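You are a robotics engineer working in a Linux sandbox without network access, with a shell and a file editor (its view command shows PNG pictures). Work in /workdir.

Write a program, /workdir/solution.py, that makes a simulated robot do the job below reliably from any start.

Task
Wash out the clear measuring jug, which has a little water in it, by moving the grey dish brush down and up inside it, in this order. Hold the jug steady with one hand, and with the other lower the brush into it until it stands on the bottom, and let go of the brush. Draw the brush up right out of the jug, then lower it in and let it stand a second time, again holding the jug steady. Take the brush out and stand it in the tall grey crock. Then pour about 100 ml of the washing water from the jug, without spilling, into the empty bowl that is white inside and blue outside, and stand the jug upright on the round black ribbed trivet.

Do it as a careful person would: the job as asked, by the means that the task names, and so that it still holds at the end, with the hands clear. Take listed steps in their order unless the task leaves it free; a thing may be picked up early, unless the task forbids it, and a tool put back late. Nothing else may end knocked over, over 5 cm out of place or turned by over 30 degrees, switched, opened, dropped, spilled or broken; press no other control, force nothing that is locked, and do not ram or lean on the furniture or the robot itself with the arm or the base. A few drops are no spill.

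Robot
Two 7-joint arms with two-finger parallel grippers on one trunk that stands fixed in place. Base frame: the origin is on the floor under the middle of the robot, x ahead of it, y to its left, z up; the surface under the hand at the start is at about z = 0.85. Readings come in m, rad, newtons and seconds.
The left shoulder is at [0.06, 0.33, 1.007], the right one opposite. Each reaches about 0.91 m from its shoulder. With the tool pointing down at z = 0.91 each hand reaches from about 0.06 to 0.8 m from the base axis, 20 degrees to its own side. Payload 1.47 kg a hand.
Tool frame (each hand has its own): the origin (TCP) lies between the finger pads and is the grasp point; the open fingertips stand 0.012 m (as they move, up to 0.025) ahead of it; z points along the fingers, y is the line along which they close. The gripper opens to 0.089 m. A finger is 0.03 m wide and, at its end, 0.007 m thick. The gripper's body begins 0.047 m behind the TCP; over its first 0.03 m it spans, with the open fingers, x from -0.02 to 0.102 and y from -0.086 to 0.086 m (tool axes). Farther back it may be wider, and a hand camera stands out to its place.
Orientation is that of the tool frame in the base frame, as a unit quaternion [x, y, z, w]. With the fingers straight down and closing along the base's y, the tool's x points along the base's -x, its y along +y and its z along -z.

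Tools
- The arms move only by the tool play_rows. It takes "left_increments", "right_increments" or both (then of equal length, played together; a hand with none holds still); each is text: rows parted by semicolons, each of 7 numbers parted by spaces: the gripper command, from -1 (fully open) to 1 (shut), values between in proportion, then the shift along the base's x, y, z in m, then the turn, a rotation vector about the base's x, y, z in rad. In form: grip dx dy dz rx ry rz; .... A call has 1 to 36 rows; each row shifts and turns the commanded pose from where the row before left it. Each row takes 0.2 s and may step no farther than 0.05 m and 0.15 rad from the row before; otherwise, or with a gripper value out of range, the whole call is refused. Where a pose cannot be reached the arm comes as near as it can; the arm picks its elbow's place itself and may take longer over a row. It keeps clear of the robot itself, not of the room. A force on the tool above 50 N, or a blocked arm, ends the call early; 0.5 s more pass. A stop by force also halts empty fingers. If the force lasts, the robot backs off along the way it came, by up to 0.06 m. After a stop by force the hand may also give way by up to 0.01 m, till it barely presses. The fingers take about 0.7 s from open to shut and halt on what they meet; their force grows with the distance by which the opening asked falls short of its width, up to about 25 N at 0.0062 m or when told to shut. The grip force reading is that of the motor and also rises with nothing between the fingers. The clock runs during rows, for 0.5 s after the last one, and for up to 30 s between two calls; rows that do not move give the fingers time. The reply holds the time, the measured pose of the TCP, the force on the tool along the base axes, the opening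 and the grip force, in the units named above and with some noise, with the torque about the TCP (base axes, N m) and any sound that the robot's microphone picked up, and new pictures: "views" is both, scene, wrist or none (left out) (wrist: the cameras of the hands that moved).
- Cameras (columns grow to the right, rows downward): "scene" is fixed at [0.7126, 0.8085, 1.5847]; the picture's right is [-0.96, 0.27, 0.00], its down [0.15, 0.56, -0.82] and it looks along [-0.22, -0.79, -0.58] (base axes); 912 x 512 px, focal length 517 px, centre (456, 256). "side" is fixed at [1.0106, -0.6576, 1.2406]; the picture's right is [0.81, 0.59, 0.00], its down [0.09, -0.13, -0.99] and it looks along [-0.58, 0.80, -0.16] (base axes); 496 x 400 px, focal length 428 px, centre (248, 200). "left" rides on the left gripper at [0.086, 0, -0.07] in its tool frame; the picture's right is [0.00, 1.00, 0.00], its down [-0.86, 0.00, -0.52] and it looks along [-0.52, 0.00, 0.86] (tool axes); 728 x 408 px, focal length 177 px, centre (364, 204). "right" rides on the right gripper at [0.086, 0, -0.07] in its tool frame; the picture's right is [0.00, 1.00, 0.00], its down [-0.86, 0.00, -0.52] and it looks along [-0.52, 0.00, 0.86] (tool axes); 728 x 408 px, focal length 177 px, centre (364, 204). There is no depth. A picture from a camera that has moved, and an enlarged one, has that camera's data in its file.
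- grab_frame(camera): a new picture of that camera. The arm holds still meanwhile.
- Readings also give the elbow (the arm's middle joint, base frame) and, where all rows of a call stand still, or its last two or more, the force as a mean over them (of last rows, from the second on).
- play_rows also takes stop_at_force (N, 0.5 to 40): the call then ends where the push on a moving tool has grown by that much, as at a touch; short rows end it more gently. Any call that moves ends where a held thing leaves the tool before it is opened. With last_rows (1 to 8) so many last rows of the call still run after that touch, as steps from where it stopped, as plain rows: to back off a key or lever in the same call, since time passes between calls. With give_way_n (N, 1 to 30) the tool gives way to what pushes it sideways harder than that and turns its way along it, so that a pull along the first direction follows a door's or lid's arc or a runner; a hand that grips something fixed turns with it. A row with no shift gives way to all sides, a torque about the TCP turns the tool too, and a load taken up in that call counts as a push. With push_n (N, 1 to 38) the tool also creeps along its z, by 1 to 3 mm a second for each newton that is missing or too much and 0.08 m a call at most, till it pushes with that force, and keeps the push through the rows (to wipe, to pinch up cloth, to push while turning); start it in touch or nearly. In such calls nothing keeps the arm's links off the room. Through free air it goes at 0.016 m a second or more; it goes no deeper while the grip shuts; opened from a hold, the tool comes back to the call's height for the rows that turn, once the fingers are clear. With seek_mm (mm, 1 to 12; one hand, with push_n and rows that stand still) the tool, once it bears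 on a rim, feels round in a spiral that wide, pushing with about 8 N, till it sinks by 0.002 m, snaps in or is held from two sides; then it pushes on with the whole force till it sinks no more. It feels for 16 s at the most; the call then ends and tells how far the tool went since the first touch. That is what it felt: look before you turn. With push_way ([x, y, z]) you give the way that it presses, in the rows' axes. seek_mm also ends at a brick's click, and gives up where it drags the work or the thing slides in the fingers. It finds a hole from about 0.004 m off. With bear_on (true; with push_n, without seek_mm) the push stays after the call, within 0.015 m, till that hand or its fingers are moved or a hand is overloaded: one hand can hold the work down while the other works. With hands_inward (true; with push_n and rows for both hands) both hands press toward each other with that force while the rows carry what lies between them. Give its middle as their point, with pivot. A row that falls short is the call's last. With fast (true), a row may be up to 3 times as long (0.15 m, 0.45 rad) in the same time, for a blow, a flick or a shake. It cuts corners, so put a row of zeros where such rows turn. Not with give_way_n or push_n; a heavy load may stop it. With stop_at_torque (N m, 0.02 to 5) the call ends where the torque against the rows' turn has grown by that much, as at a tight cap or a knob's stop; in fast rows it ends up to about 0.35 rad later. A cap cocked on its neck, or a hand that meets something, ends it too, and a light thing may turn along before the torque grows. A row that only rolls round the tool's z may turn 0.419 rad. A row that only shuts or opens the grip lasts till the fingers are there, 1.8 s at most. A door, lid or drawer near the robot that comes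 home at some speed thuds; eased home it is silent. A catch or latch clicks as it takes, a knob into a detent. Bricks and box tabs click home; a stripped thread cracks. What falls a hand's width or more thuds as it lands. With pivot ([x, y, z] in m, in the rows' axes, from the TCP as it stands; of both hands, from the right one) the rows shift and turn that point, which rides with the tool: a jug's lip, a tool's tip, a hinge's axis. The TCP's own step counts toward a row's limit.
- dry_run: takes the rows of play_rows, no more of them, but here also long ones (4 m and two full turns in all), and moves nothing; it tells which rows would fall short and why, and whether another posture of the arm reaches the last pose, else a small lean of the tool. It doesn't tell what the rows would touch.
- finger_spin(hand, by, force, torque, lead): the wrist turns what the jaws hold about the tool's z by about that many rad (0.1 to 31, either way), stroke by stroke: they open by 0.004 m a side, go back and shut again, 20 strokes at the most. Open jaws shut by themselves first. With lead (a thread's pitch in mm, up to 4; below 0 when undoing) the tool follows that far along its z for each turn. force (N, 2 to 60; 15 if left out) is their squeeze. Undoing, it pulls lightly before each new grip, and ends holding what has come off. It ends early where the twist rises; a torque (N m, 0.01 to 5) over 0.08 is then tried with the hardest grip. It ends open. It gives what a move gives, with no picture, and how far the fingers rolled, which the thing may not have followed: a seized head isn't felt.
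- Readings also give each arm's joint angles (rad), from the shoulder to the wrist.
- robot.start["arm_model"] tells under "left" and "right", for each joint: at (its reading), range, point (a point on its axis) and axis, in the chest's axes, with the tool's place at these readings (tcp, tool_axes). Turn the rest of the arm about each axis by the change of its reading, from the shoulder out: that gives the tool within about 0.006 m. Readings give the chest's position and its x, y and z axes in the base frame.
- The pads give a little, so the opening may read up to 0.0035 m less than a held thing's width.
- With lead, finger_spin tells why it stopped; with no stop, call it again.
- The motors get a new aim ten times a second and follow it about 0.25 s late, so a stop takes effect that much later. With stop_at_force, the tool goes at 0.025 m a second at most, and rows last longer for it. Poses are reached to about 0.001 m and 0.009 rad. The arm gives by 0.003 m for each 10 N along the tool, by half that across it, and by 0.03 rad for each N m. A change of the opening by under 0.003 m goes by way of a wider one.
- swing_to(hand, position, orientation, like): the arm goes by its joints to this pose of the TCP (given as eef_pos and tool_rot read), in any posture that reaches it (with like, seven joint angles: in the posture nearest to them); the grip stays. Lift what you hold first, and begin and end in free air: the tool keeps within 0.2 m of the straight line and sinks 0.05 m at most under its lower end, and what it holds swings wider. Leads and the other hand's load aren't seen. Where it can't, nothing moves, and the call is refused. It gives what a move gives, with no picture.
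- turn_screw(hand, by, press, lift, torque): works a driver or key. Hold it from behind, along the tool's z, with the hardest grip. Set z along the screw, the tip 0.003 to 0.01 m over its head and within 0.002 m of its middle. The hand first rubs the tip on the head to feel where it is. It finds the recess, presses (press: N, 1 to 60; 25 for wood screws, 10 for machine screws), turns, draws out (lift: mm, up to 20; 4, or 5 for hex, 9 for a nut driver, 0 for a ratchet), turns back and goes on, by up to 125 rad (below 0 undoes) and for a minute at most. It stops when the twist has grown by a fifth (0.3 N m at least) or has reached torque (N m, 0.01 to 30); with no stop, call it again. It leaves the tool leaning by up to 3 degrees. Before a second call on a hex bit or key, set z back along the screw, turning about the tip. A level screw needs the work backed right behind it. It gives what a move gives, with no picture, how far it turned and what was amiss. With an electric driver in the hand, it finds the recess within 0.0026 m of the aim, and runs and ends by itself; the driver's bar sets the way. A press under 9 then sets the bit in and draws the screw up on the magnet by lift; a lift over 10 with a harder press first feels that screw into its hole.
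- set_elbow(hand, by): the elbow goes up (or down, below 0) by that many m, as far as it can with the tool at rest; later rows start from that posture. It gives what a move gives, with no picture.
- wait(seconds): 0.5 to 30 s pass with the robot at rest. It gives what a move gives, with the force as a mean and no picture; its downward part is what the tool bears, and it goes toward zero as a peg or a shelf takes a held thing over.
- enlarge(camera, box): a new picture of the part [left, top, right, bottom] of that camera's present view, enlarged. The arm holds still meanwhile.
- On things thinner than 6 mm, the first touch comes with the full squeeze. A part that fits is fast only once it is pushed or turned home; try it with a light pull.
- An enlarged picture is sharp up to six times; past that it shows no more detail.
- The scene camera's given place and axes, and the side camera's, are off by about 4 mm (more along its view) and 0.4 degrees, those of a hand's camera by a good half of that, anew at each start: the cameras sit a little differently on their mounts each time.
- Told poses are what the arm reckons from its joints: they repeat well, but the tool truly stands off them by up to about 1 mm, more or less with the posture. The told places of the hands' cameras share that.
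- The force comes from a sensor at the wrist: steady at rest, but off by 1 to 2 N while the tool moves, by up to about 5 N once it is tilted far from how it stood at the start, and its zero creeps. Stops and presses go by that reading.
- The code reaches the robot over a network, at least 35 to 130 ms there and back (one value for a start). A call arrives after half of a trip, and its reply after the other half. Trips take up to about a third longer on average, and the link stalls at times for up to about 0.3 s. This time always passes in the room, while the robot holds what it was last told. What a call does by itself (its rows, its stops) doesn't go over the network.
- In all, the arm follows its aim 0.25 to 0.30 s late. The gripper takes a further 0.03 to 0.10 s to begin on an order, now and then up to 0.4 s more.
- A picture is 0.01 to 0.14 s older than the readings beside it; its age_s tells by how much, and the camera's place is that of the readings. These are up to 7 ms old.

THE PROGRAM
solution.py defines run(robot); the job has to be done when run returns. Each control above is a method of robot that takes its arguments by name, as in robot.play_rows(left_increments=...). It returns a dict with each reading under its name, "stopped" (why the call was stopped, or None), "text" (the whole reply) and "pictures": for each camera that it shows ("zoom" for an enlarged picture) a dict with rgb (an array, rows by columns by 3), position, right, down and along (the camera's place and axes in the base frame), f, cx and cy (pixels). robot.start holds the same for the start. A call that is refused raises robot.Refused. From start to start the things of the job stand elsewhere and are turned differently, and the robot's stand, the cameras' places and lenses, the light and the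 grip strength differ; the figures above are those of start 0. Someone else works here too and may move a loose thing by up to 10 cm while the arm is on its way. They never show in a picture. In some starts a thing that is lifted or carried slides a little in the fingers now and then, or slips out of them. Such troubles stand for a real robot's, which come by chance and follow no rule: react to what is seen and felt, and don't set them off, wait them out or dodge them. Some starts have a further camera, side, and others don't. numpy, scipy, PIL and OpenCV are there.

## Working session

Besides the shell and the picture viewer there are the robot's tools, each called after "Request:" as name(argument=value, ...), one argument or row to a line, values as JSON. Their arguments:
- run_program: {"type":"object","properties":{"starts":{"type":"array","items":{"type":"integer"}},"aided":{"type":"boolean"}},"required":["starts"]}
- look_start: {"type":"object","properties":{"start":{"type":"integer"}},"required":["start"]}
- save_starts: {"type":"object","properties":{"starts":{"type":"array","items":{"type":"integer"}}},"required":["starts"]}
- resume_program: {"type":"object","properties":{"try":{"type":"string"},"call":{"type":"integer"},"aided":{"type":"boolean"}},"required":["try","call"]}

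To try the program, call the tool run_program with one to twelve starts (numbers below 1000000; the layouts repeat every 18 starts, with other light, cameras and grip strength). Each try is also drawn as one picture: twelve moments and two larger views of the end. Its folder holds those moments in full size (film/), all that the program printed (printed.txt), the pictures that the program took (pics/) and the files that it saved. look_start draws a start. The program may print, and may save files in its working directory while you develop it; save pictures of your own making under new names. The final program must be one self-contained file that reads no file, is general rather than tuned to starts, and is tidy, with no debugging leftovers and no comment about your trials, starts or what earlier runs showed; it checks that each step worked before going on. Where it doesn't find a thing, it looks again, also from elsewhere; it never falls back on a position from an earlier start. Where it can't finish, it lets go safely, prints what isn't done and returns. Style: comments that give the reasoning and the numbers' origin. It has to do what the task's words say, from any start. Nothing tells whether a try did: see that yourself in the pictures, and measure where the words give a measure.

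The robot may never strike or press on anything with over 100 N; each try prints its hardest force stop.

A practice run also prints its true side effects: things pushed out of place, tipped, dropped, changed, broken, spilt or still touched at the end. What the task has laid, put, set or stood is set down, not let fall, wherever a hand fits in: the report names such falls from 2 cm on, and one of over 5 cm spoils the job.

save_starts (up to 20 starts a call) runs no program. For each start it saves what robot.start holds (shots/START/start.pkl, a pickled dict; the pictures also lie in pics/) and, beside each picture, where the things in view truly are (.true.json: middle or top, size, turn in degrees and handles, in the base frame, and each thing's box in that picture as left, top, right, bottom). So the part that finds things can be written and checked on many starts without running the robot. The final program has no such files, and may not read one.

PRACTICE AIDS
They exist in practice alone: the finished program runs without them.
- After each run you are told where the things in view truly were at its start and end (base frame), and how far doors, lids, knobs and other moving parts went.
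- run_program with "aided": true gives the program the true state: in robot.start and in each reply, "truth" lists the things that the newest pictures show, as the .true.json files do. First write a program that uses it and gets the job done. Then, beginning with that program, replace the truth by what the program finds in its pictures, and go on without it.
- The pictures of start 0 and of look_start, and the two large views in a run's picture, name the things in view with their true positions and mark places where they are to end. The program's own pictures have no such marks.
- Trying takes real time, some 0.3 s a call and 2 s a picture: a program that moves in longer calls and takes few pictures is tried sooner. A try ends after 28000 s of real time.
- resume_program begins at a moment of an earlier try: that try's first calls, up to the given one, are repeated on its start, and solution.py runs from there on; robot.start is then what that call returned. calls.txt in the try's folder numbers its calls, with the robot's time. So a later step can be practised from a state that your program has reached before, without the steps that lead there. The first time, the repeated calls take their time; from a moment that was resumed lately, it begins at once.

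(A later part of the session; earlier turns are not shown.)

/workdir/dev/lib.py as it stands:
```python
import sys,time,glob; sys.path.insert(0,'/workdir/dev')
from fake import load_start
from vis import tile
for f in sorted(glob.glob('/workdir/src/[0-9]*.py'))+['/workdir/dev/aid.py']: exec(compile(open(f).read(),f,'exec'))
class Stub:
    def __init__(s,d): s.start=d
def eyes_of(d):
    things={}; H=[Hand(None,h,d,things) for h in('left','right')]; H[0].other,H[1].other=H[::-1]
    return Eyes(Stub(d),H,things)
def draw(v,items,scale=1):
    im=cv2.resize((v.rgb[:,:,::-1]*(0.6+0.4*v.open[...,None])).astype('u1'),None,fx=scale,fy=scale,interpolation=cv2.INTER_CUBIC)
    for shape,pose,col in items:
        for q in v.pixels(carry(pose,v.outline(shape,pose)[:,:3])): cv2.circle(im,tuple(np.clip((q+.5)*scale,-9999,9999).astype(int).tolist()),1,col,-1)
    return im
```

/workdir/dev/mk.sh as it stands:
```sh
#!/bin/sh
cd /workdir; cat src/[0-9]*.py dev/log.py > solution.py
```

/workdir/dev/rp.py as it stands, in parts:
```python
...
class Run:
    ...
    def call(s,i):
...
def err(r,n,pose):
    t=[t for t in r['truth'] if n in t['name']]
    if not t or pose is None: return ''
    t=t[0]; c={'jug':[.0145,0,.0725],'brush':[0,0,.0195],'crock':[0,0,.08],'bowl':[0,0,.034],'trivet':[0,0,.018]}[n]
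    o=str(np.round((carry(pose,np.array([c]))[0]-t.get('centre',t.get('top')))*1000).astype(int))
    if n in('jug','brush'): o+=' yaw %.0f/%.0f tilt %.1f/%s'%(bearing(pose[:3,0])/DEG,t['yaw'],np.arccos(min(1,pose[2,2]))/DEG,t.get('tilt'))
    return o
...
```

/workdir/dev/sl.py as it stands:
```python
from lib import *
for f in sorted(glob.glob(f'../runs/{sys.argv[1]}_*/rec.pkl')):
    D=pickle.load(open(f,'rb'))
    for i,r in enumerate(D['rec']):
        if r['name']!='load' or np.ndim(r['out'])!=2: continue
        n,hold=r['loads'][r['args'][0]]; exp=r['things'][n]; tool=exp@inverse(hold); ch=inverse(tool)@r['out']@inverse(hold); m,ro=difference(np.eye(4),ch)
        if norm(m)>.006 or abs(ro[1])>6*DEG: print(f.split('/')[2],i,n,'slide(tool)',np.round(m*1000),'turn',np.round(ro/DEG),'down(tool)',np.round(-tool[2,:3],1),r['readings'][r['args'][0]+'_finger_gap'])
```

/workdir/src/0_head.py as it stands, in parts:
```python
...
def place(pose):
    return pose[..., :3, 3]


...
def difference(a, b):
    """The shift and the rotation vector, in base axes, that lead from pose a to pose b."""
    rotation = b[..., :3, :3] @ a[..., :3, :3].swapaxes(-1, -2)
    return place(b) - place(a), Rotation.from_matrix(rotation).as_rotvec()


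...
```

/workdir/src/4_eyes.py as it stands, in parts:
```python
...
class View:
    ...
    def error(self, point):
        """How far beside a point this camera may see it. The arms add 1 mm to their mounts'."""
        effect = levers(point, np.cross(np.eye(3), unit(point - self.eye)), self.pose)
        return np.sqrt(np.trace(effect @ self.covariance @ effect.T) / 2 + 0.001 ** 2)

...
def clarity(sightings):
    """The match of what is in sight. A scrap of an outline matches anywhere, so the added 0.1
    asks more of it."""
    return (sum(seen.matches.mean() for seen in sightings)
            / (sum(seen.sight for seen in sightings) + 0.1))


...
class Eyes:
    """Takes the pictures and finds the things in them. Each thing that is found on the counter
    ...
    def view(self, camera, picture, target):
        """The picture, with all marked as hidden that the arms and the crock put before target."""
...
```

View /workdir/view/z.png

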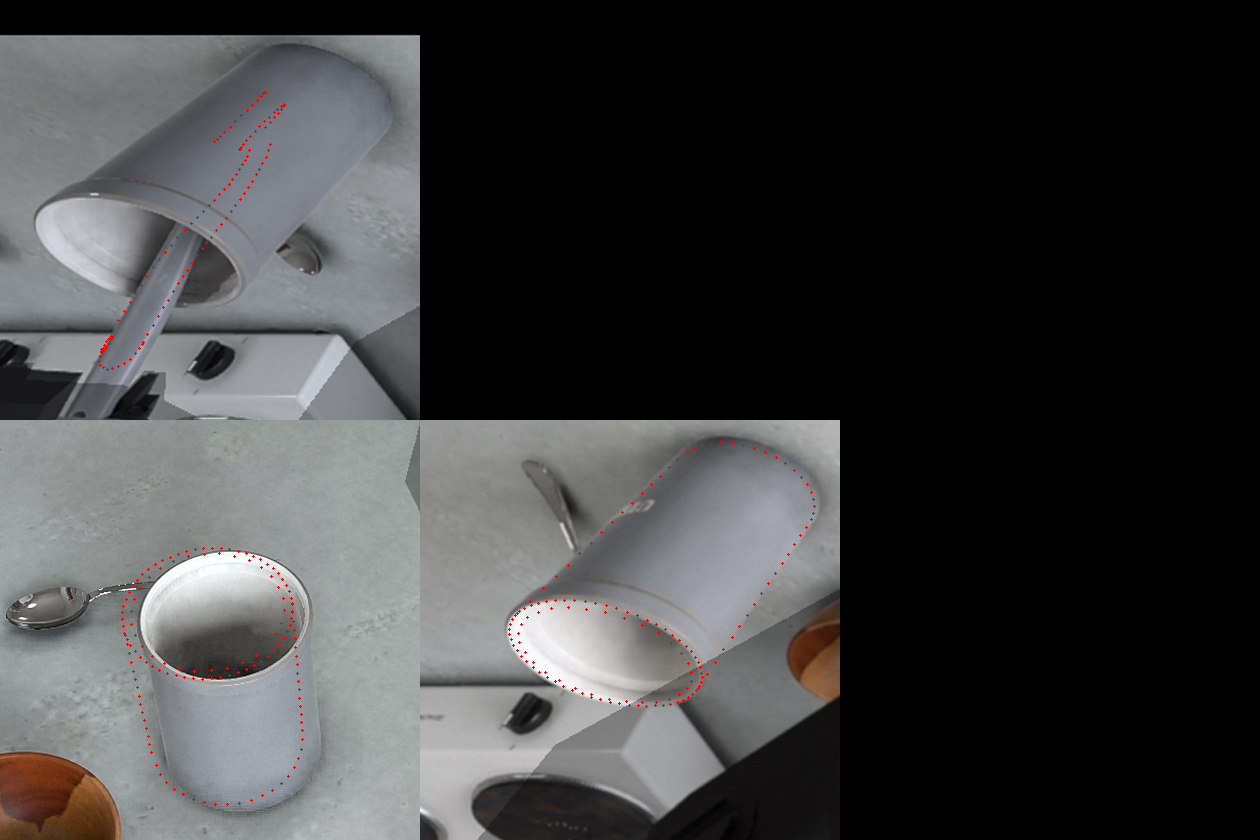

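```bash
cd /workdir/dev; export OMP_NUM_THREADS=1; python3 - <<'EOF'
from rp import *
R=Run('013_start58'); print(R.cal.keys(), err(R.rec[9],'crock',R.rec[9]['after']['crock']))
fu=Eyes.fuse
def f(s,sg,shape,g):
    o=fu(s,sg,shape,g); print([(x.view.camera,round(clarity([x]),2),round(x.sight,2),err(R.rec[9],'crock',x.pose),round(x.view.error(place(x.pose)),4),np.round(x.view.eye,2)) for x in sg],s.last[:2]); return o
Eyes.fuse=f
e,r,n,pose,o=R.call(9); print(place(pose))
for i in range(1,16):
    print(i,R.rec[i]['name'],R.rec[i]['args'][:1],[np.round(np.concatenate(difference(R.rec[0]['mounts'][c],R.rec[i]['mounts'][c]))*[1e3,1e3,1e3,57,57,57],1).tolist() for c in ('left','right')])
EOF
```

```text
dict_keys([]) [ 9 -7  0]
[('left', np.float64(0.51), np.float64(0.81), '[ 6 -3  4]', np.float64(0.0015), array([0.21, 0.3 , 1.3 ]))] (np.float64(0.5095677808924721), np.float64(1.0472085868201333))
[('scene', np.float64(0.48), np.float64(1.0), '[-2 -3 -1]', np.float64(0.0015), array([0.7 , 0.85, 2.17])), ('left', np.float64(0.51), np.float64(0.81), '[ 6 -3  4]', np.float64(0.0015), array([0.21, 0.3 , 1.3 ]))] (np.float64(0.5095677808924721), np.float64(1.0472085868201333))
[ 0.663 -0.143  0.85 ]
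1 locate ['brush'] [[1.0, 0.5, 0.4, -0.1, 0.0, -0.0], [-1.4, -0.2, 0.6, -0.1, -0.1, -0.1]]
2 locate ['brush'] [[0.5, 0.3, 1.5, -0.2, 0.0, 0.0], [-1.7, -0.1, 0.9, -0.1, -0.1, -0.1]]
3 locate ['jug'] [[1.2, -1.4, 1.0, -0.1, 0.1, 0.1], [-0.7, -2.9, 0.3, -0.1, -0.0, 0.0]]
4 locate ['jug'] [[1.6, -2.0, 1.0, -0.1, 0.1, 0.1], [-0.1, -2.6, -0.4, 0.0, -0.0, 0.1]]
5 load ['right'] [[1.5, -2.3, 1.2, -0.1, 0.1, 0.1], [-0.1, -2.7, -0.5, 0.0, -0.0, 0.1]]
6 standing_brush ['jug'] [[1.5, -2.3, 1.2, -0.1, 0.1, 0.1], [-0.1, -2.7, -0.5, 0.0, -0.0, 0.1]]
7 load ['right'] [[1.5, -2.3, 1.2, -0.1, 0.1, 0.1], [-0.1, -2.7, -0.5, 0.0, -0.0, 0.1]]
8 standing_brush ['jug'] [[1.5, -2.3, 1.2, -0.1, 0.1, 0.1], [-0.1, -2.7, -0.5, 0.0, -0.0, 0.1]]
9 locate ['crock'] [[1.5, -2.3, 1.2, -0.1, 0.1, 0.1], [-0.1, -2.7, -0.5, 0.0, -0.0, 0.1]]
10 locate ['crock'] [[1.2, -2.5, 1.5, -0.1, 0.1, 0.1], [-0.2, -2.6, -0.4, 0.0, -0.0, 0.1]]
11 load ['right'] [[1.4, -2.8, 1.6, -0.2, 0.1, 0.2], [-0.2, -2.6, -0.4, 0.0, -0.0, 0.1]]
12 locate ['crock'] [[1.4, -2.8, 1.6, -0.2, 0.1, 0.2], [-0.2, -2.6, -0.4, 0.0, -0.0, 0.1]]
13 standing_brush ['crock'] [[1.5, -3.0, 1.6, -0.2, 0.1, 0.3], [-0.2, -2.6, -0.4, 0.0, -0.0, 0.1]]
14 locate ['jug'] [[1.5, -3.0, 1.6, -0.2, 0.1, 0.3], [-0.2, -2.6, -0.4, 0.0, -0.0, 0.1]]
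15 locate ['jug'] [[1.5, -3.0, 1.6, -0.2, 0.1, 0.3], [-0.5, -2.4, -0.4, 0.0, -0.0, 0.1]]
```

```bash
cd /workdir/dev; export OMP_NUM_THREADS=1; (python3 p1.py 0 18 > /tmp/a.txt 2>&1 &  python3 p1.py 100 130 0.06 > /tmp/b.txt 2>&1; wait); grep -v "^Done" /tmp/a.txt | sed 's/reach_ly.*take_jug/take_jug/' | cut -c1-200; grep -v "^Done" /tmp/b.txt | grep -A1 "^Trying\|^Not" | cut -c1-260;  python3 rp.py 021_start104 0 1 2
```

```text
0 yaw 22 95 ok t=155 cpu=7 take_jug:9/1.0
1 yaw 82 -96 ok t=153 cpu=7 take_jug:2/0.8
2 yaw 179 -111 ok t=159 cpu=6 take_jug:8/1.1
3 yaw 89 -77 ok t=151 cpu=6 steady_j:0/0.2 steady_j:2/1.6 bring_br:0/1.2[8] park:0/0.5[9] take_jug:2/0.9
4 yaw -165 155 ok t=142 cpu=7 steady_j:7/1.4 take_jug:6/1.0
5 yaw 90 -65 ok t=151 cpu=6 steady_j:0/0.4 steady_j:2/1.6 bring_br:0/1.2[9] park:0/0.5[9] take_jug:2/0.9
6 yaw -8 82 ok t=151 cpu=5 take_jug:11/1.8 put_jug_:17/2.3 park:0/0.6[10]
7 yaw -44 92 ok t=157 cpu=7 take_jug:9/1.0
8 yaw 173 -94 ok t=148 cpu=6 steady_j:0/0.3 steady_j:7/1.3 bring_br:2/2.0[9] park:0/0.5[9] take_jug:6/1.0
9 yaw 101 -78 ok t=144 cpu=6 steady_j:0/0.2 steady_j:2/1.6 take_jug:2/0.8
10 yaw 174 112 ok t=141 cpu=6 take_jug:8/0.9
11 yaw -146 -177 ok t=156 cpu=6 steady_j:7/1.2 bring_br:0/0.7[9] park:0/0.5[9] take_jug:2/1.4
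12 yaw -15 -80 ok t=162 cpu=7 steady_j:0/0.4 steady_j:36/1.7 bring_br:2/2.9 bring_br:2/2.6 bring_br:2/2.4 bring_br:2/2.4 take_jug: rearrang:159/1.9 take_jug:5/2.5 put_jug_:29/2.3
13 yaw 90 3 ok t=153 cpu=7 steady_j:6/0.9 steady_j:2/1.6 bring_br:0/1.2[11] take_jug:0/1.1
14 yaw -114 118 ok t=151 cpu=7 take_jug:6/1.1
15 yaw 88 -59 ok t=150 cpu=7 steady_j:3/0.5 steady_j:2/1.6 bring_br:0/1.1[9] park:0/0.5[9] take_jug:2/1.0
16 yaw 2 78 ok t=165 cpu=5 take_jug:5/1.9
17 yaw -22 -85 ok t=168 cpu=9 steady_j:0/0.3 steady_j:36/1.7 bring_br:2/2.9[13] bring_br:2/2.5 bring_br:2/2.4 bring_br:2/2.4 park:0/0.6[8] take_jug: rearrang:263/2.0 take_jug:1/1.1
TROUBLE the brush is not to be seen
0 survey jug 7.6s 0.47 x0 3/6 None [ 2 -3  0] yaw -113/-114 tilt 0.0/0 | before 
TROUBLE the brush is not to be seen
1 survey jug 4.0s None None [ 2 -3  0] yaw -114/-114 tilt 0.0/0 | before [ 2 -3  0] yaw -114/-114 tilt 0.0/0
2 survey jug 4.7s 0.33 x1 2/3 None [ 2 -3  0] yaw -114/-114 tilt 0.0/0 | before [ 2 -3  0] yaw -114/-114 tilt 0.0/0
```

```bash
cd /workdir; sh dev/mk.sh; tail -3 /tmp/b.txt | cut -c1-200; grep -c " ok " /tmp/b.txt
```

```text
128 yaw -176 179 ok t=148 cpu=7 steady_j:0/0.2 steady_j:7/1.2 take_jug:8/1.1
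Done: the bowl holds about 100 ml.
129 yaw -89 57 ok t=160 cpu=6 reach_ly:0/1.0[12] steady_j:8/1.7 bring_br:2/3.1[12] bring_br:2/2.6 bring_br:2/2.4 bring_br:2/2.4 park:0/0.6[9] take_jug:0/1.3[11]
30
```

Request:
run_program(
  starts=[104,79,90,110,113,114,115,120,122,124,125,126],
  aided=true,
)

```text
start 104: the program ran to its end; ended at 389 s after 279 calls; force stops 0; side effects: none; picture: runs/027_start104/film.png
truly, at the start (base frame, m): measuring jug middle [0.471, 0.174, 0.922], turned -114.0 degrees; dish brush middle [0.439, -0.155, 0.87], turned 118.0 degrees; utensil crock middle [0.628, -0.238, 0.93], turned 103.0 degrees; cereal bowl middle [0.406, 0.489, 0.884], turned -149.0 degrees; trivet top [0.897, 0.194, 0.868], turned -83.0 degrees
truly, at the end (base frame, m): measuring jug middle [0.885, 0.204, 0.94], turned 147.0 degrees; dish brush middle [0.643, -0.257, 0.977], turned 137.0 degrees; utensil crock middle [0.628, -0.238, 0.93], turned 103.0 degrees; cereal bowl middle [0.406, 0.489, 0.884], turned -149.0 degrees; trivet top [0.897, 0.194, 0.868], turned -83.0 degrees
truly, parts that move: left hot plate heat dial turns from 210 (shut) to 0 (open) degrees: 210 at the start, 210 to 210 on the way, 210 at the end
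Trying to find the things: the brush is not to be seen.
Trying to find the things: the brush is not to be seen.
Trying to stand the brush in the jug a second time: the brush is not to be seen in the right hand.
Trying to stand the brush in the jug a second time: the brush is not to be seen in the right hand.
Trying to stand the brush in the jug a second time: stopped in row 9 (right hand): the force on the tool changed by as much as was asked; the commanded pose now lies on the row's line, as far along as the tool got.
Done: the bowl holds about 100 ml.
real 1209 s, cpu 66 s

start 79: the program ran to its end; ended at 314 s after 228 calls; force stops 0; side effects: none; picture: runs/027_start79/film.png
truly, at the start (base frame, m): measuring jug middle [0.355, 0.133, 0.922], turned -44.0 degrees; dish brush middle [0.286, -0.147, 0.87], turned 92.0 degrees; utensil crock middle [0.543, -0.212, 0.93], turned 121.0 degrees; cereal bowl middle [0.344, 0.471, 0.884], turned 1.0 degrees; trivet top [0.821, 0.28, 0.868], turned 0.0 degrees
truly, at the end (base frame, m): measuring jug middle [0.807, 0.282, 0.94], turned 162.0 degrees; dish brush middle [0.524, -0.2, 0.976], turned -26.0 degrees; utensil crock middle [0.543, -0.212, 0.93], turned 121.0 degrees; cereal bowl middle [0.344, 0.471, 0.884], turned 1.0 degrees; trivet top [0.821, 0.28, 0.868], turned 0.0 degrees
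Trying to pour 100 ml into the bowl: the jug slid in the fingers.
Done: the bowl holds about 99 ml.
real 1179 s, cpu 54 s

start 90: the program ran to its end; ended at 311 s after 226 calls; force stops 0; side effects: none; picture: runs/027_start90/film.png
truly, at the start (base frame, m): measuring jug middle [0.5, 0.108, 0.922], turned 22.0 degrees; dish brush middle [0.36, -0.149, 0.87], turned 95.0 degrees; utensil crock middle [0.647, -0.206, 0.93], turned -36.0 degrees; cereal bowl middle [0.415, 0.343, 0.884], turned 108.0 degrees; trivet top [0.791, 0.246, 0.868], turned 66.0 degrees
truly, at the end (base frame, m): measuring jug middle [0.78, 0.256, 0.94], turned 135.0 degrees; dish brush middle [0.672, -0.206, 0.978], turned -177.0 degrees; utensil crock middle [0.647, -0.206, 0.93], turned -36.0 degrees; cereal bowl middle [0.415, 0.343, 0.884], turned 108.0 degrees; trivet top [0.791, 0.246, 0.868], turned 66.0 degrees
truly, parts that move: left hot plate heat dial turns from 210 (shut) to 0 (open) degrees: 210 at the start, 210 to 210 on the way, 210 at the end; dial turns from 0 (shut) to 355 (open) degrees: 0 at the start, 0 to 0 on the way, 0 at the end
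Trying to stand the brush in the jug: the brush slipped out of the right hand.
Done: the bowl holds about 99 ml.
real 1068 s, cpu 56 s

start 110: the program ran to its end; ended at 282 s after 212 calls; force stops 0; side effects: none; picture: runs/027_start110/film.png
truly, at the start (base frame, m): measuring jug middle [0.521, 0.037, 0.922], turned 179.0 degrees; dish brush middle [0.441, -0.163, 0.87], turned -111.0 degrees; utensil crock middle [0.639, -0.131, 0.93], turned -130.0 degrees; cereal bowl middle [0.567, 0.266, 0.884], turned 81.0 degrees; trivet top [0.821, 0.179, 0.868], turned 164.0 degrees
truly, at the end (base frame, m): measuring jug middle [0.807, 0.187, 0.94], turned 166.0 degrees; dish brush middle [0.658, -0.141, 0.975], turned 149.0 degrees; utensil crock middle [0.639, -0.131, 0.93], turned -130.0 degrees; cereal bowl middle [0.567, 0.266, 0.884], turned 81.0 degrees; trivet top [0.821, 0.179, 0.868], turned 164.0 degrees
truly, parts that move: left hot plate heat dial turns from 210 (shut) to 0 (open) degrees: 210 at the start, 210 to 210 on the way, 210 at the end
Done: the bowl holds about 100 ml.
real 1063 s, cpu 58 s

start 113: the program ran to its end; ended at 250 s after 199 calls; force stops 0; side effects: none; picture: runs/027_start113/film.png
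truly, at the start (base frame, m): measuring jug middle [0.55, 0.065, 0.922], turned 90.0 degrees; dish brush middle [0.394, 0.006, 0.87], turned -65.0 degrees; utensil crock middle [0.651, -0.123, 0.93], turned 52.0 degrees; cereal bowl middle [0.48, 0.46, 0.884], turned -33.0 degrees; trivet top [0.762, 0.246, 0.868], turned 150.0 degrees
truly, at the end (base frame, m): measuring jug middle [0.749, 0.252, 0.94], turned 150.0 degrees; dish brush middle [0.671, -0.132, 0.976], turned 149.0 degrees; utensil crock middle [0.651, -0.123, 0.93], turned 52.0 degrees; cereal bowl middle [0.48, 0.46, 0.884], turned -33.0 degrees; trivet top [0.762, 0.246, 0.868], turned 150.0 degrees
truly, parts that move: left hot plate heat dial turns from 210 (shut) to 0 (open) degrees: 210 at the start, 210 to 210 on the way, 210 at the end
Done: the bowl holds about 100 ml.
real 961 s, cpu 47 s

start 114: the program ran to its end; ended at 279 s after 210 calls; force stops 0; side effects: none; picture: runs/027_start114/film.png
truly, at the start (base frame, m): measuring jug middle [0.486, 0.01, 0.922], turned -8.0 degrees; dish brush middle [0.446, -0.253, 0.87], turned 82.0 degrees; utensil crock middle [0.664, -0.169, 0.93], turned 108.0 degrees; cereal bowl middle [0.407, 0.375, 0.884], turned -116.0 degrees; trivet top [0.829, 0.171, 0.868], turned 51.0 degrees
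truly, at the end (base frame, m): measuring jug middle [0.829, 0.155, 0.94], turned -91.0 degrees; dish brush middle [0.684, -0.152, 0.978], turned -137.0 degrees; utensil crock middle [0.664, -0.169, 0.93], turned 108.0 degrees; cereal bowl middle [0.407, 0.375, 0.884], turned -116.0 degrees; trivet top [0.829, 0.171, 0.868], turned 51.0 degrees
Trying to stand the brush in the jug: the brush slipped out of the right hand.
Done: the bowl holds about 98 ml.
real 964 s, cpu 53 s

start 115: the program ran to its end; ended at 291 s after 215 calls; force stops 0; side effects: none; picture: runs/027_start115/film.png
truly, at the start (base frame, m): measuring jug middle [0.356, 0.133, 0.922], turned -44.0 degrees; dish brush middle [0.286, -0.147, 0.87], turned 92.0 degrees; utensil crock middle [0.543, -0.212, 0.93], turned 121.0 degrees; cereal bowl middle [0.344, 0.471, 0.884], turned 1.0 degrees; trivet top [0.821, 0.28, 0.868], turned 0.0 degrees
truly, at the end (base frame, m): measuring jug middle [0.807, 0.282, 0.94], turned 164.0 degrees; dish brush middle [0.521, -0.209, 0.977], turned -8.0 degrees; utensil crock middle [0.543, -0.212, 0.93], turned 121.0 degrees; cereal bowl middle [0.344, 0.471, 0.884], turned 1.0 degrees; trivet top [0.821, 0.28, 0.868], turned 0.0 degrees
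Trying to stand the brush in the jug a second time: the brush is not to be seen in the right hand.
Trying to stand the brush in the jug a second time: the brush is not to be seen in the right hand.
Done: the bowl holds about 96 ml.
real 1071 s, cpu 54 s

start 120: the program ran to its end; ended at 353 s after 267 calls; force stops 0; side effects: none; picture: runs/027_start120/film.png
truly, at the start (base frame, m): measuring jug middle [0.642, 0.051, 0.922], turned -15.0 degrees; dish brush middle [0.411, -0.014, 0.87], turned -80.0 degrees; utensil crock middle [0.645, -0.188, 0.93], turned 162.0 degrees; cereal bowl middle [0.579, 0.326, 0.884], turned 91.0 degrees; trivet top [0.857, 0.166, 0.868], turned 83.0 degrees
truly, at the end (base frame, m): measuring jug middle [0.85, 0.18, 0.94], turned 119.0 degrees; dish brush middle [0.664, -0.175, 0.977], turned -148.0 degrees; utensil crock middle [0.645, -0.188, 0.93], turned 162.0 degrees; cereal bowl middle [0.579, 0.326, 0.884], turned 91.0 degrees; trivet top [0.857, 0.166, 0.868], turned 83.0 degrees
truly, parts that move: left hot plate heat dial turns from 210 (shut) to 0 (open) degrees: 210 at the start, 210 to 210 on the way, 210 at the end
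Trying to stand the brush in the jug: the brush slipped out of the right hand.
Trying to stand the brush in the jug: the brush slipped out of the right hand.
Done: the bowl holds about 102 ml.
real 1124 s, cpu 72 s

start 122: the program ran to its end; ended at 254 s after 196 calls; force stops 0; side effects: none; picture: runs/027_start122/film.png
truly, at the start (base frame, m): measuring jug middle [0.471, 0.174, 0.922], turned -114.0 degrees; dish brush middle [0.439, -0.155, 0.87], turned 118.0 degrees; utensil crock middle [0.628, -0.238, 0.93], turned 103.0 degrees; cereal bowl middle [0.406, 0.489, 0.884], turned -149.0 degrees; trivet top [0.897, 0.194, 0.868], turned -83.0 degrees
truly, at the end (base frame, m): measuring jug middle [0.888, 0.2, 0.94], turned 154.0 degrees; dish brush middle [0.642, -0.222, 0.976], turned -118.0 degrees; utensil crock middle [0.628, -0.238, 0.93], turned 103.0 degrees; cereal bowl middle [0.406, 0.489, 0.884], turned -149.0 degrees; trivet top [0.897, 0.194, 0.868], turned -83.0 degrees
truly, parts that move: left hot plate heat dial turns from 210 (shut) to 0 (open) degrees: 210 at the start, 210 to 210 on the way, 210 at the end
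Done: the bowl holds about 99 ml.
real 1051 s, cpu 45 s

start 124: the program ran to its end; ended at 263 s after 198 calls; force stops 0; side effects: none; picture: runs/027_start124/film.png
truly, at the start (base frame, m): measuring jug middle [0.585, 0.048, 0.922], turned 2.0 degrees; dish brush middle [0.36, -0.095, 0.87], turned 78.0 degrees; utensil crock middle [0.561, -0.12, 0.93], turned -148.0 degrees; cereal bowl middle [0.327, 0.3, 0.884], turned -128.0 degrees; trivet top [0.743, 0.298, 0.868], turned -16.0 degrees
truly, at the end (base frame, m): measuring jug middle [0.754, 0.308, 0.94], turned 45.0 degrees; dish brush middle [0.571, -0.142, 0.977], turned 120.0 degrees; utensil crock middle [0.561, -0.12, 0.93], turned -148.0 degrees; cereal bowl middle [0.327, 0.3, 0.884], turned -128.0 degrees; trivet top [0.743, 0.298, 0.868], turned -16.0 degrees
truly, parts that move: left hot plate heat dial turns from 210 (shut) to 0 (open) degrees: 210 at the start, 210 to 210 on the way, 210 at the end
Done: the bowl holds about 94 ml.
real 986 s, cpu 50 s

start 125: the program ran to its end; ended at 369 s after 274 calls; force stops 0; side effects: none; picture: runs/027_start125/film.png
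truly, at the start (base frame, m): measuring jug middle [0.592, 0.079, 0.922], turned -22.0 degrees; dish brush middle [0.456, -0.174, 0.87], turned -85.0 degrees; utensil crock middle [0.652, -0.138, 0.93], turned 90.0 degrees; cereal bowl middle [0.372, 0.121, 0.884], turned 95.0 degrees; trivet top [0.847, 0.139, 0.868], turned 114.0 degrees
truly, at the end (base frame, m): measuring jug middle [0.836, 0.148, 0.94], turned 135.0 degrees; dish brush middle [0.667, -0.124, 0.975], turned -135.0 degrees; utensil crock middle [0.652, -0.138, 0.93], turned 90.0 degrees; cereal bowl middle [0.372, 0.121, 0.884], turned 95.0 degrees; trivet top [0.847, 0.139, 0.868], turned 114.0 degrees
Trying to stand the brush in the crock: the right hand fell short of its goal.
Trying to pour 100 ml into the bowl: the jug slid in the fingers.
Done: the bowl holds about 100 ml.
real 1201 s, cpu 66 s

start 126: the program ran to its end; ended at 334 s after 258 calls; force stops 0; side effects: none; picture: runs/027_start126/film.png
truly, at the start (base frame, m): measuring jug middle [0.5, 0.108, 0.922], turned 22.0 degrees; dish brush middle [0.36, -0.149, 0.87], turned 95.0 degrees; utensil crock middle [0.647, -0.206, 0.93], turned -36.0 degrees; cereal bowl middle [0.415, 0.343, 0.884], turned 108.0 degrees; trivet top [0.791, 0.246, 0.868], turned 66.0 degrees
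truly, at the end (base frame, m): measuring jug middle [0.786, 0.26, 0.94], turned 106.0 degrees; dish brush middle [0.648, -0.229, 0.977], turned 98.0 degrees; utensil crock middle [0.647, -0.206, 0.93], turned -36.0 degrees; cereal bowl middle [0.415, 0.343, 0.884], turned 108.0 degrees; trivet top [0.791, 0.246, 0.868], turned 66.0 degrees
truly, parts that move: left hot plate heat dial turns from 210 (shut) to 0 (open) degrees: 210 at the start, 210 to 210 on the way, 210 at the end
Trying to stand the brush in the jug: stopped in row 11 (right hand): the force on the tool changed by as much as was asked; the commanded pose now lies on the row's line, as far along as the tool got.
Trying to stand the brush in the crock: the brush slipped out of the right hand.
Trying to stand the brush in the crock: the right hand cannot get to the brush.
Done: the bowl holds about 99 ml.
real 1139 s, cpu 57 s
```

```bash
cd /workdir/dev; export OMP_NUM_THREADS=1; python3 rp.py 027_start104 | cut -c1-140 | sed -n 1,32p; python3 rp.py 027_start115 | cut -c1-140 | sed -n 7,19p; python3 sl.py 027
```

```text
TROUBLE the brush is not to be seen
0 survey jug 6.7s 0.47 x1 3/3 None [ 2 -2  0] yaw -114/-114 tilt 0.0/0 | before 
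TROUBLE the brush is not to be seen
1 survey jug 4.3s None None [ 2 -2  0] yaw -114/-114 tilt 0.0/0 | before [ 2 -2  0] yaw -114/-114 tilt 0.0/0
2 survey jug 5.1s 0.32 x0 2/3 None [ 2 -2  0] yaw -114/-114 tilt 0.0/0 | before [ 2 -2  0] yaw -114/-114 tilt 0.0/0
3 locate brush 1.5s 0.48 x1 2/3  [ 3 -2 -1] yaw 118/118 tilt 0.0/0 
4 locate brush 1.5s 0.45 x1 3/3  [ 3 -1 -1] yaw 118/118 tilt 0.0/0 
5 near_l brush 1.6s 0.44 x0 3/3  [ 3 -1 -1] yaw 118/118 tilt 0.0/0 | before [ 3 -1 -1] yaw 118/118 tilt 0.0/0
6 locate jug 1.1s 0.45 x1 2/2  [ 2 -2  0] yaw -113/-114 tilt 0.0/0 
7 locate jug 0.5s 0.47 x4 2/2  [ 0 -1  0] yaw -113/-114 tilt 0.0/0 
8 near_l jug 1.0s 0.44 x2 2/2  [0 0 0] yaw -114/-114 tilt 0.0/0 | before [ 0 -1  0] yaw -113/-114 tilt 0.0/0
9 load brush 0.6s 0.40 x1 1/1  [-1  3  2] yaw 101/95 tilt 94.9/93 | before [0 0 2] yaw 106/95 tilt 93.1/93
10 standi brush 2.2s 0.48 x1 2/3  [-1  0  3] yaw -106/-106 tilt 59.4/59 | before [0 1 1] yaw -108/-106 tilt 64.5/59
TROUBLE the brush is not to be seen in the right hand
11 load brush 0.6s None None [-2 -1  2] yaw 90/63 tilt 93.0/93 | before [-2 -1  2] yaw 90/63 tilt 93.0/93
TROUBLE the brush is not to be seen in the right hand
12 load brush 0.6s None None [-3 -2  2] yaw 91/63 tilt 93.0/93 | before [-3 -2  2] yaw 91/63 tilt 93.0/93
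13 locate jug 0.5s 0.40 x1 2/2  [ 0 -1  0] yaw -116/-116 tilt 0.0/0 
14 locate jug 0.7s 0.47 x2 2/3  [0 1 0] yaw -116/-116 tilt 0.0/0 
15 near_l jug 0.7s 0.44 x1 2/3  [0 1 0] yaw -116/-116 tilt 0.0/0 | before [0 1 0] yaw -116/-116 tilt 0.0/0
16 load brush 0.5s 0.26 x2 1/1  [-17  31 -10] yaw 114/57 tilt 98.8/93 | before [-2 -1  2] yaw 87/57 tilt 93.0/93
17 locate jug 1.0s 0.47 x2 2/2  [1 1 0] yaw -118/-118 tilt 0.0/0 
18 locate jug 0.7s 0.44 x0 2/3  [0 0 0] yaw -118/-118 tilt 0.0/0 
19 near_l jug 0.7s 0.45 x2 2/3  [ 0 -1  0] yaw -118/-118 tilt 0.0/0 | before [0 0 0] yaw -118/-118 tilt 0.0/0
20 load brush 1.1s 0.46 x1 2/2  [-1  2  2] yaw -142/-130 tilt 81.6/84 | before [26 17 -8] yaw 15/-130 tilt 93.2/84
21 standi brush 2.1s 0.55 x1 3/3  [0 0 2] yaw 162/161 tilt 62.4/63 | before [-1 -1  2] yaw 162/161 tilt 64.1/63
22 locate crock 0.4s 0.54 x6 3/3  [0 1 0] 
23 locate crock 0.3s 0.54 x5 2/2  [ 1 -1  0] 
24 load brush 1.4s 0.50 x1 3/3  [-1  2  0] yaw -82/-78 tilt 91.7/93 | before [2 2 1] yaw -43/-78 tilt 93.1/93
25 locate crock 0.3s 0.48 x1 2/2  [ 1 -2  0] 
26 standi brush 1.4s 0.53 x1 3/3  [1 1 2] yaw 136/137 tilt 62.5/63 | before [-1  4  2] yaw 135/137 tilt 62.8/63
27 locate jug 0.7s 0.48 x3 3/3  [1 0 0] yaw -116/-117 tilt 0.0/0 
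6 near_l jug 0.5s 0.43 x0 1/1  [-2  1  0] yaw -47/-44 tilt 0.0/0 | before [-2  1  0] yaw -49/-44 tilt 0.0/0
7 load brush 0.9s 0.39 x0 1/2  [-3  3  3] yaw 126/122 tilt 95.3/93 | before [-1  0  2] yaw 123/122 tilt 93.1/93
8 standi brush 2.2s 0.53 x3 3/3  [-2 -1  1] yaw -32/-33 tilt 56.9/57 | before [ -8 -13   4] yaw -27/-33 tilt 64.5/57
TROUBLE the brush is not to be seen in the right hand
9 load brush 2.1s None None [ 5 -6 -1] yaw 163/150 tilt 93.1/98 | before [ 5 -6 -1] yaw 163/150 tilt 93.1/98
TROUBLE the brush is not to be seen in the right hand
10 load brush 1.8s None None [ 6 -6 -1] yaw 163/151 tilt 93.1/98 | before [ 6 -6 -1] yaw 163/151 tilt 93.1/98
11 locate jug 0.5s 0.43 x1 2/2  [-1  0  0] yaw -41/-40 tilt 0.0/0 
12 locate jug 1.0s 0.41 x2 2/2  [-2  0  0] yaw -40/-40 tilt 0.0/0 
13 near_l jug 0.9s 0.43 x2 2/2  [-2 -1  0] yaw -40/-40 tilt 0.0/0 | before [-2  0  0] yaw -40/-40 tilt 0.0/0
14 load brush 1.0s 0.44 x1 1/2  [ 0 -2  1] yaw 160/167 tilt 97.6/99 | before [ 7 -4  0] yaw 179/167 tilt 93.0/99
15 standi brush 2.0s 0.54 x1 3/3  [ 0 -1  2] yaw 16/15 tilt 60.4/61 | before [-1 -3  2] yaw 16/15 tilt 58.1/61
16 locate crock 0.2s 0.43 x3 2/2  [ 1 -2  0] 
027_start104 16 brush slide(tool) [-8. -0. 17.] turn [12. 11.  0.] down(tool) [-1. -0. -0.] 0.0248
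027_start104 20 brush slide(tool) [ 10.  -1. -14.] turn [ -6. -12.  -2.] down(tool) [-1.  -0.   0.1] 0.0248
027_start114 10 brush slide(tool) [-6.  0.  1.] turn [ 1.  7. -0.] down(tool) [-1.  -0.   0.1] 0.0248
027_start122 7 brush slide(tool) [-9. -0.  3.] turn [-1.  6. -1.] down(tool) [-1.  -0.  -0.1] 0.0248
027_start122 32 jug slide(tool) [6. 0. 6.] turn [-2. -8. -2.] down(tool) [0.7 0.1 0.7] 0.0064
027_start125 13 brush slide(tool) [-12.   0.   3.] turn [-1. -1.  0.] down(tool) [-1.   0.   0.3] 0.0243
027_start125 17 brush slide(tool) [-9.  0.  2.] turn [ 1.  7. -0.] down(tool) [-1.   0.   0.3] 0.0243
027_start125 29 jug slide(tool) [-9. -0. 19.] turn [0. 0. 0.] down(tool) [-0.8  0.6  0.2] 0.0067
027_start125 46 jug slide(tool) [-7. -0.  3.] turn [ 2.  6. -2.] down(tool) [-0.7 -0.1  0.7] 0.0061
027_start126 18 brush slide(tool) [-7.  0.  2.] turn [-10.  -1.  -2.] down(tool) [-0.9 -0.1  0.3] 0.016
027_start126 26 jug slide(tool) [-3. -0.  6.] turn [-1.  1. -0.] down(tool) [-0.7 -0.1  0.7] 0.0071
027_start79 19 jug slide(tool) [-5. -1. 15.] turn [-0.  3. -2.] down(tool) [-0.3 -0.1  0.9] 0.0056
027_start79 36 jug slide(tool) [ 4. -0.  6.] turn [-0. -7.  1.] down(tool) [ 0.7 -0.1  0.7] 0.0068
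```

```bash
cd /workdir/runs; for r in 027_start125 027_start126 027_start104; do echo == $r; grep -v '^   swing\|^   off' $r/log.txt | grep -B4 -A0 "recover" | grep -v "recover>park\|recover>set_gap" | cut -c1-175 | head -34; done
```

```text
== 027_start125
128.5 play_rows put_brush_away>stand_brush>bring_brush_over>move gaps 0.04 0.0243 F [0.0, 0.7, -0.1] [0.2, -0.2, -0.9]  
135.6 play_rows put_brush_away>stand_brush>feel_way_to>move gaps 0.04 0.0243 F [-0.2, 0.7, -0.4] [0.1, -0.2, -0.8]  
   look 14 locate ['crock'] ['scene', 'left'] 0.3s None
139.0 play_rows put_brush_away>stand_brush>move gaps 0.04 0.0243 F [-0.7, 1.0, -0.5] [2.3, 2.7, 13.1]  
142.0 play_rows recover>back_off>move gaps 0.04 0.0243 F [-0.7, 0.6, -0.4] [0.1, -0.6, -0.8]  
--
246.5 play_rows pour>check_jug>put_back>set_down>touch_down>move gaps 0.0067 0.0499 F [-1.0, 1.6, -3.0] [-0.3, -0.8, -0.1]  
251.6 play_rows pour>check_jug>put_back>set_down>touch_down>move gaps 0.0067 0.0499 F [-0.7, 1.3, -2.8] [-0.1, -0.7, -0.2] stopped in row 21 (left hand): the force on the tool
253.0 play_rows pour>check_jug>put_back>set_down>let_go>set_gap gaps 0.0384 0.0499 F [-1.2, 1.7, -0.5] [-0.1, -0.6, -0.2]  
254.2 play_rows pour>check_jug>put_back>set_down>back_off>move gaps 0.0384 0.0499 F [-1.1, 1.4, -0.9] [0.0, -0.3, -0.1]  
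== 027_start126
20.2 swing_to take_brush>reach_lying_brush>travel gaps 0.0888 0.05 F [-0.1, -0.3, 0.0] [-0.4, -0.1, 0.5]  
   look 2 locate ['brush'] ['scene', 'left', 'right'] 1.6s None
22.8 play_rows wash>take_brush>reach_lying_brush>close_in>move gaps 0.0888 0.05 F [-0.2, -0.1, -0.1] [-0.1, -0.4, 0.4]  
27.4 play_rows wash>take_brush>reach_lying_brush>close_in>feel_way_to>move gaps 0.0888 0.05 F [-0.1, -0.3, 0.0] [-0.5, -0.1, 0.4] stopped in row 11 (right hand): the force on 
30.0 play_rows recover>back_off>move gaps 0.0888 0.058 F [0.0, -0.3, 0.0] [-0.3, -0.2, 0.6]  
--
133.7 play_rows put_brush_away>take_brush>reach_standing_brush>move gaps 0.0064 0.0496 F [0.5, 0.0, 1.5] [-1.3, 1.3, 0.5]  
137.1 play_rows put_brush_away>take_brush>reach_standing_brush>feel_way_to>move gaps 0.0064 0.0496 F [0.2, 0.1, 1.7] [-1.2, 1.2, 0.5]  
138.5 play_rows put_brush_away>take_brush>take>grip>set_gap gaps 0.0064 0.0252 F [0.5, -0.3, 1.5] [-1.4, 1.8, 2.1]  
141.8 play_rows put_brush_away>take_brush>move gaps 0.0064 0.0 F [1.0, 0.6, 1.2] [-0.9, 1.5, 3.3] stopped in row 15 (right hand): the held thing left the tool; the commanded p
144.2 play_rows recover>back_off>move gaps 0.0064 0.03 F [0.6, 0.4, 1.2] [-1.0, 1.9, 1.5]  
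   look 13 standing_brush ['jug'] ['scene', 'left', 'right'] 2.2s pose
158.2 play_rows put_brush_away>take_brush>set_gap gaps 0.0064 0.05 F [0.0, 0.2, 1.2] [0.0, -0.3, 0.2]  
164.1 play_rows recover>back_off>move gaps 0.036 0.058 F [0.1, 0.5, 1.2] [-0.3, -0.1, 0.1]  
== 027_start104
   look 0 survey [['crock', 'bowl', 'trivet', 'jug', 'brush']] ['scene', 'left', 'right'] 7.0s trouble
   look 1 survey [['brush']] ['scene', 'left', 'right'] 3.9s trouble
--
120.7 play_rows wash>stand_brush>bring_brush_over>move gaps 0.0085 0.0248 F [0.0, 0.0, 0.2] [-0.2, 0.5, -1.0]  
   look 11 load ['right'] ['right'] 0.4s trouble
122.2 play_rows wash>stand_brush>bring_brush_over>move gaps 0.0085 0.0248 F [-0.2, 0.0, 0.6] [-0.3, 0.5, -1.0]  
   look 12 load ['right'] ['right'] 0.4s trouble
125.7 play_rows recover>back_off>move gaps 0.0387 0.0248 F [-0.4, -0.4, 0.4] [-0.2, 0.5, -1.0]  
--
156.7 swing_to wash>stand_brush>bring_brush_over>travel gaps 0.0085 0.0248 F [-0.4, -0.2, 0.4] [-0.1, 0.7, -0.8]  
   look 16 load ['right'] ['right'] 0.5s pose
159.7 play_rows wash>stand_brush>bring_brush_over>move gaps 0.0085 0.0248 F [-0.4, -0.3, 0.3] [-0.2, 0.7, -0.8]  
163.6 play_rows wash>stand_brush>feel_way_to>move gaps 0.0085 0.0248 F [0.2, -0.3, 0.4] [-0.1, 0.7, -0.8] stopped in row 9 (right hand): the force on the tool changed by as mu
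165.0 play_rows recover>back_off>move gaps 0.0085 0.0248 F [0.1, 0.0, 0.6] [-0.1, 0.6, -0.9]  
167.9 play_rows recover>back_off>move gaps 0.0387 0.0248 F [-0.3, 0.0, 0.5] [-0.1, 0.5, -0.7]  
```

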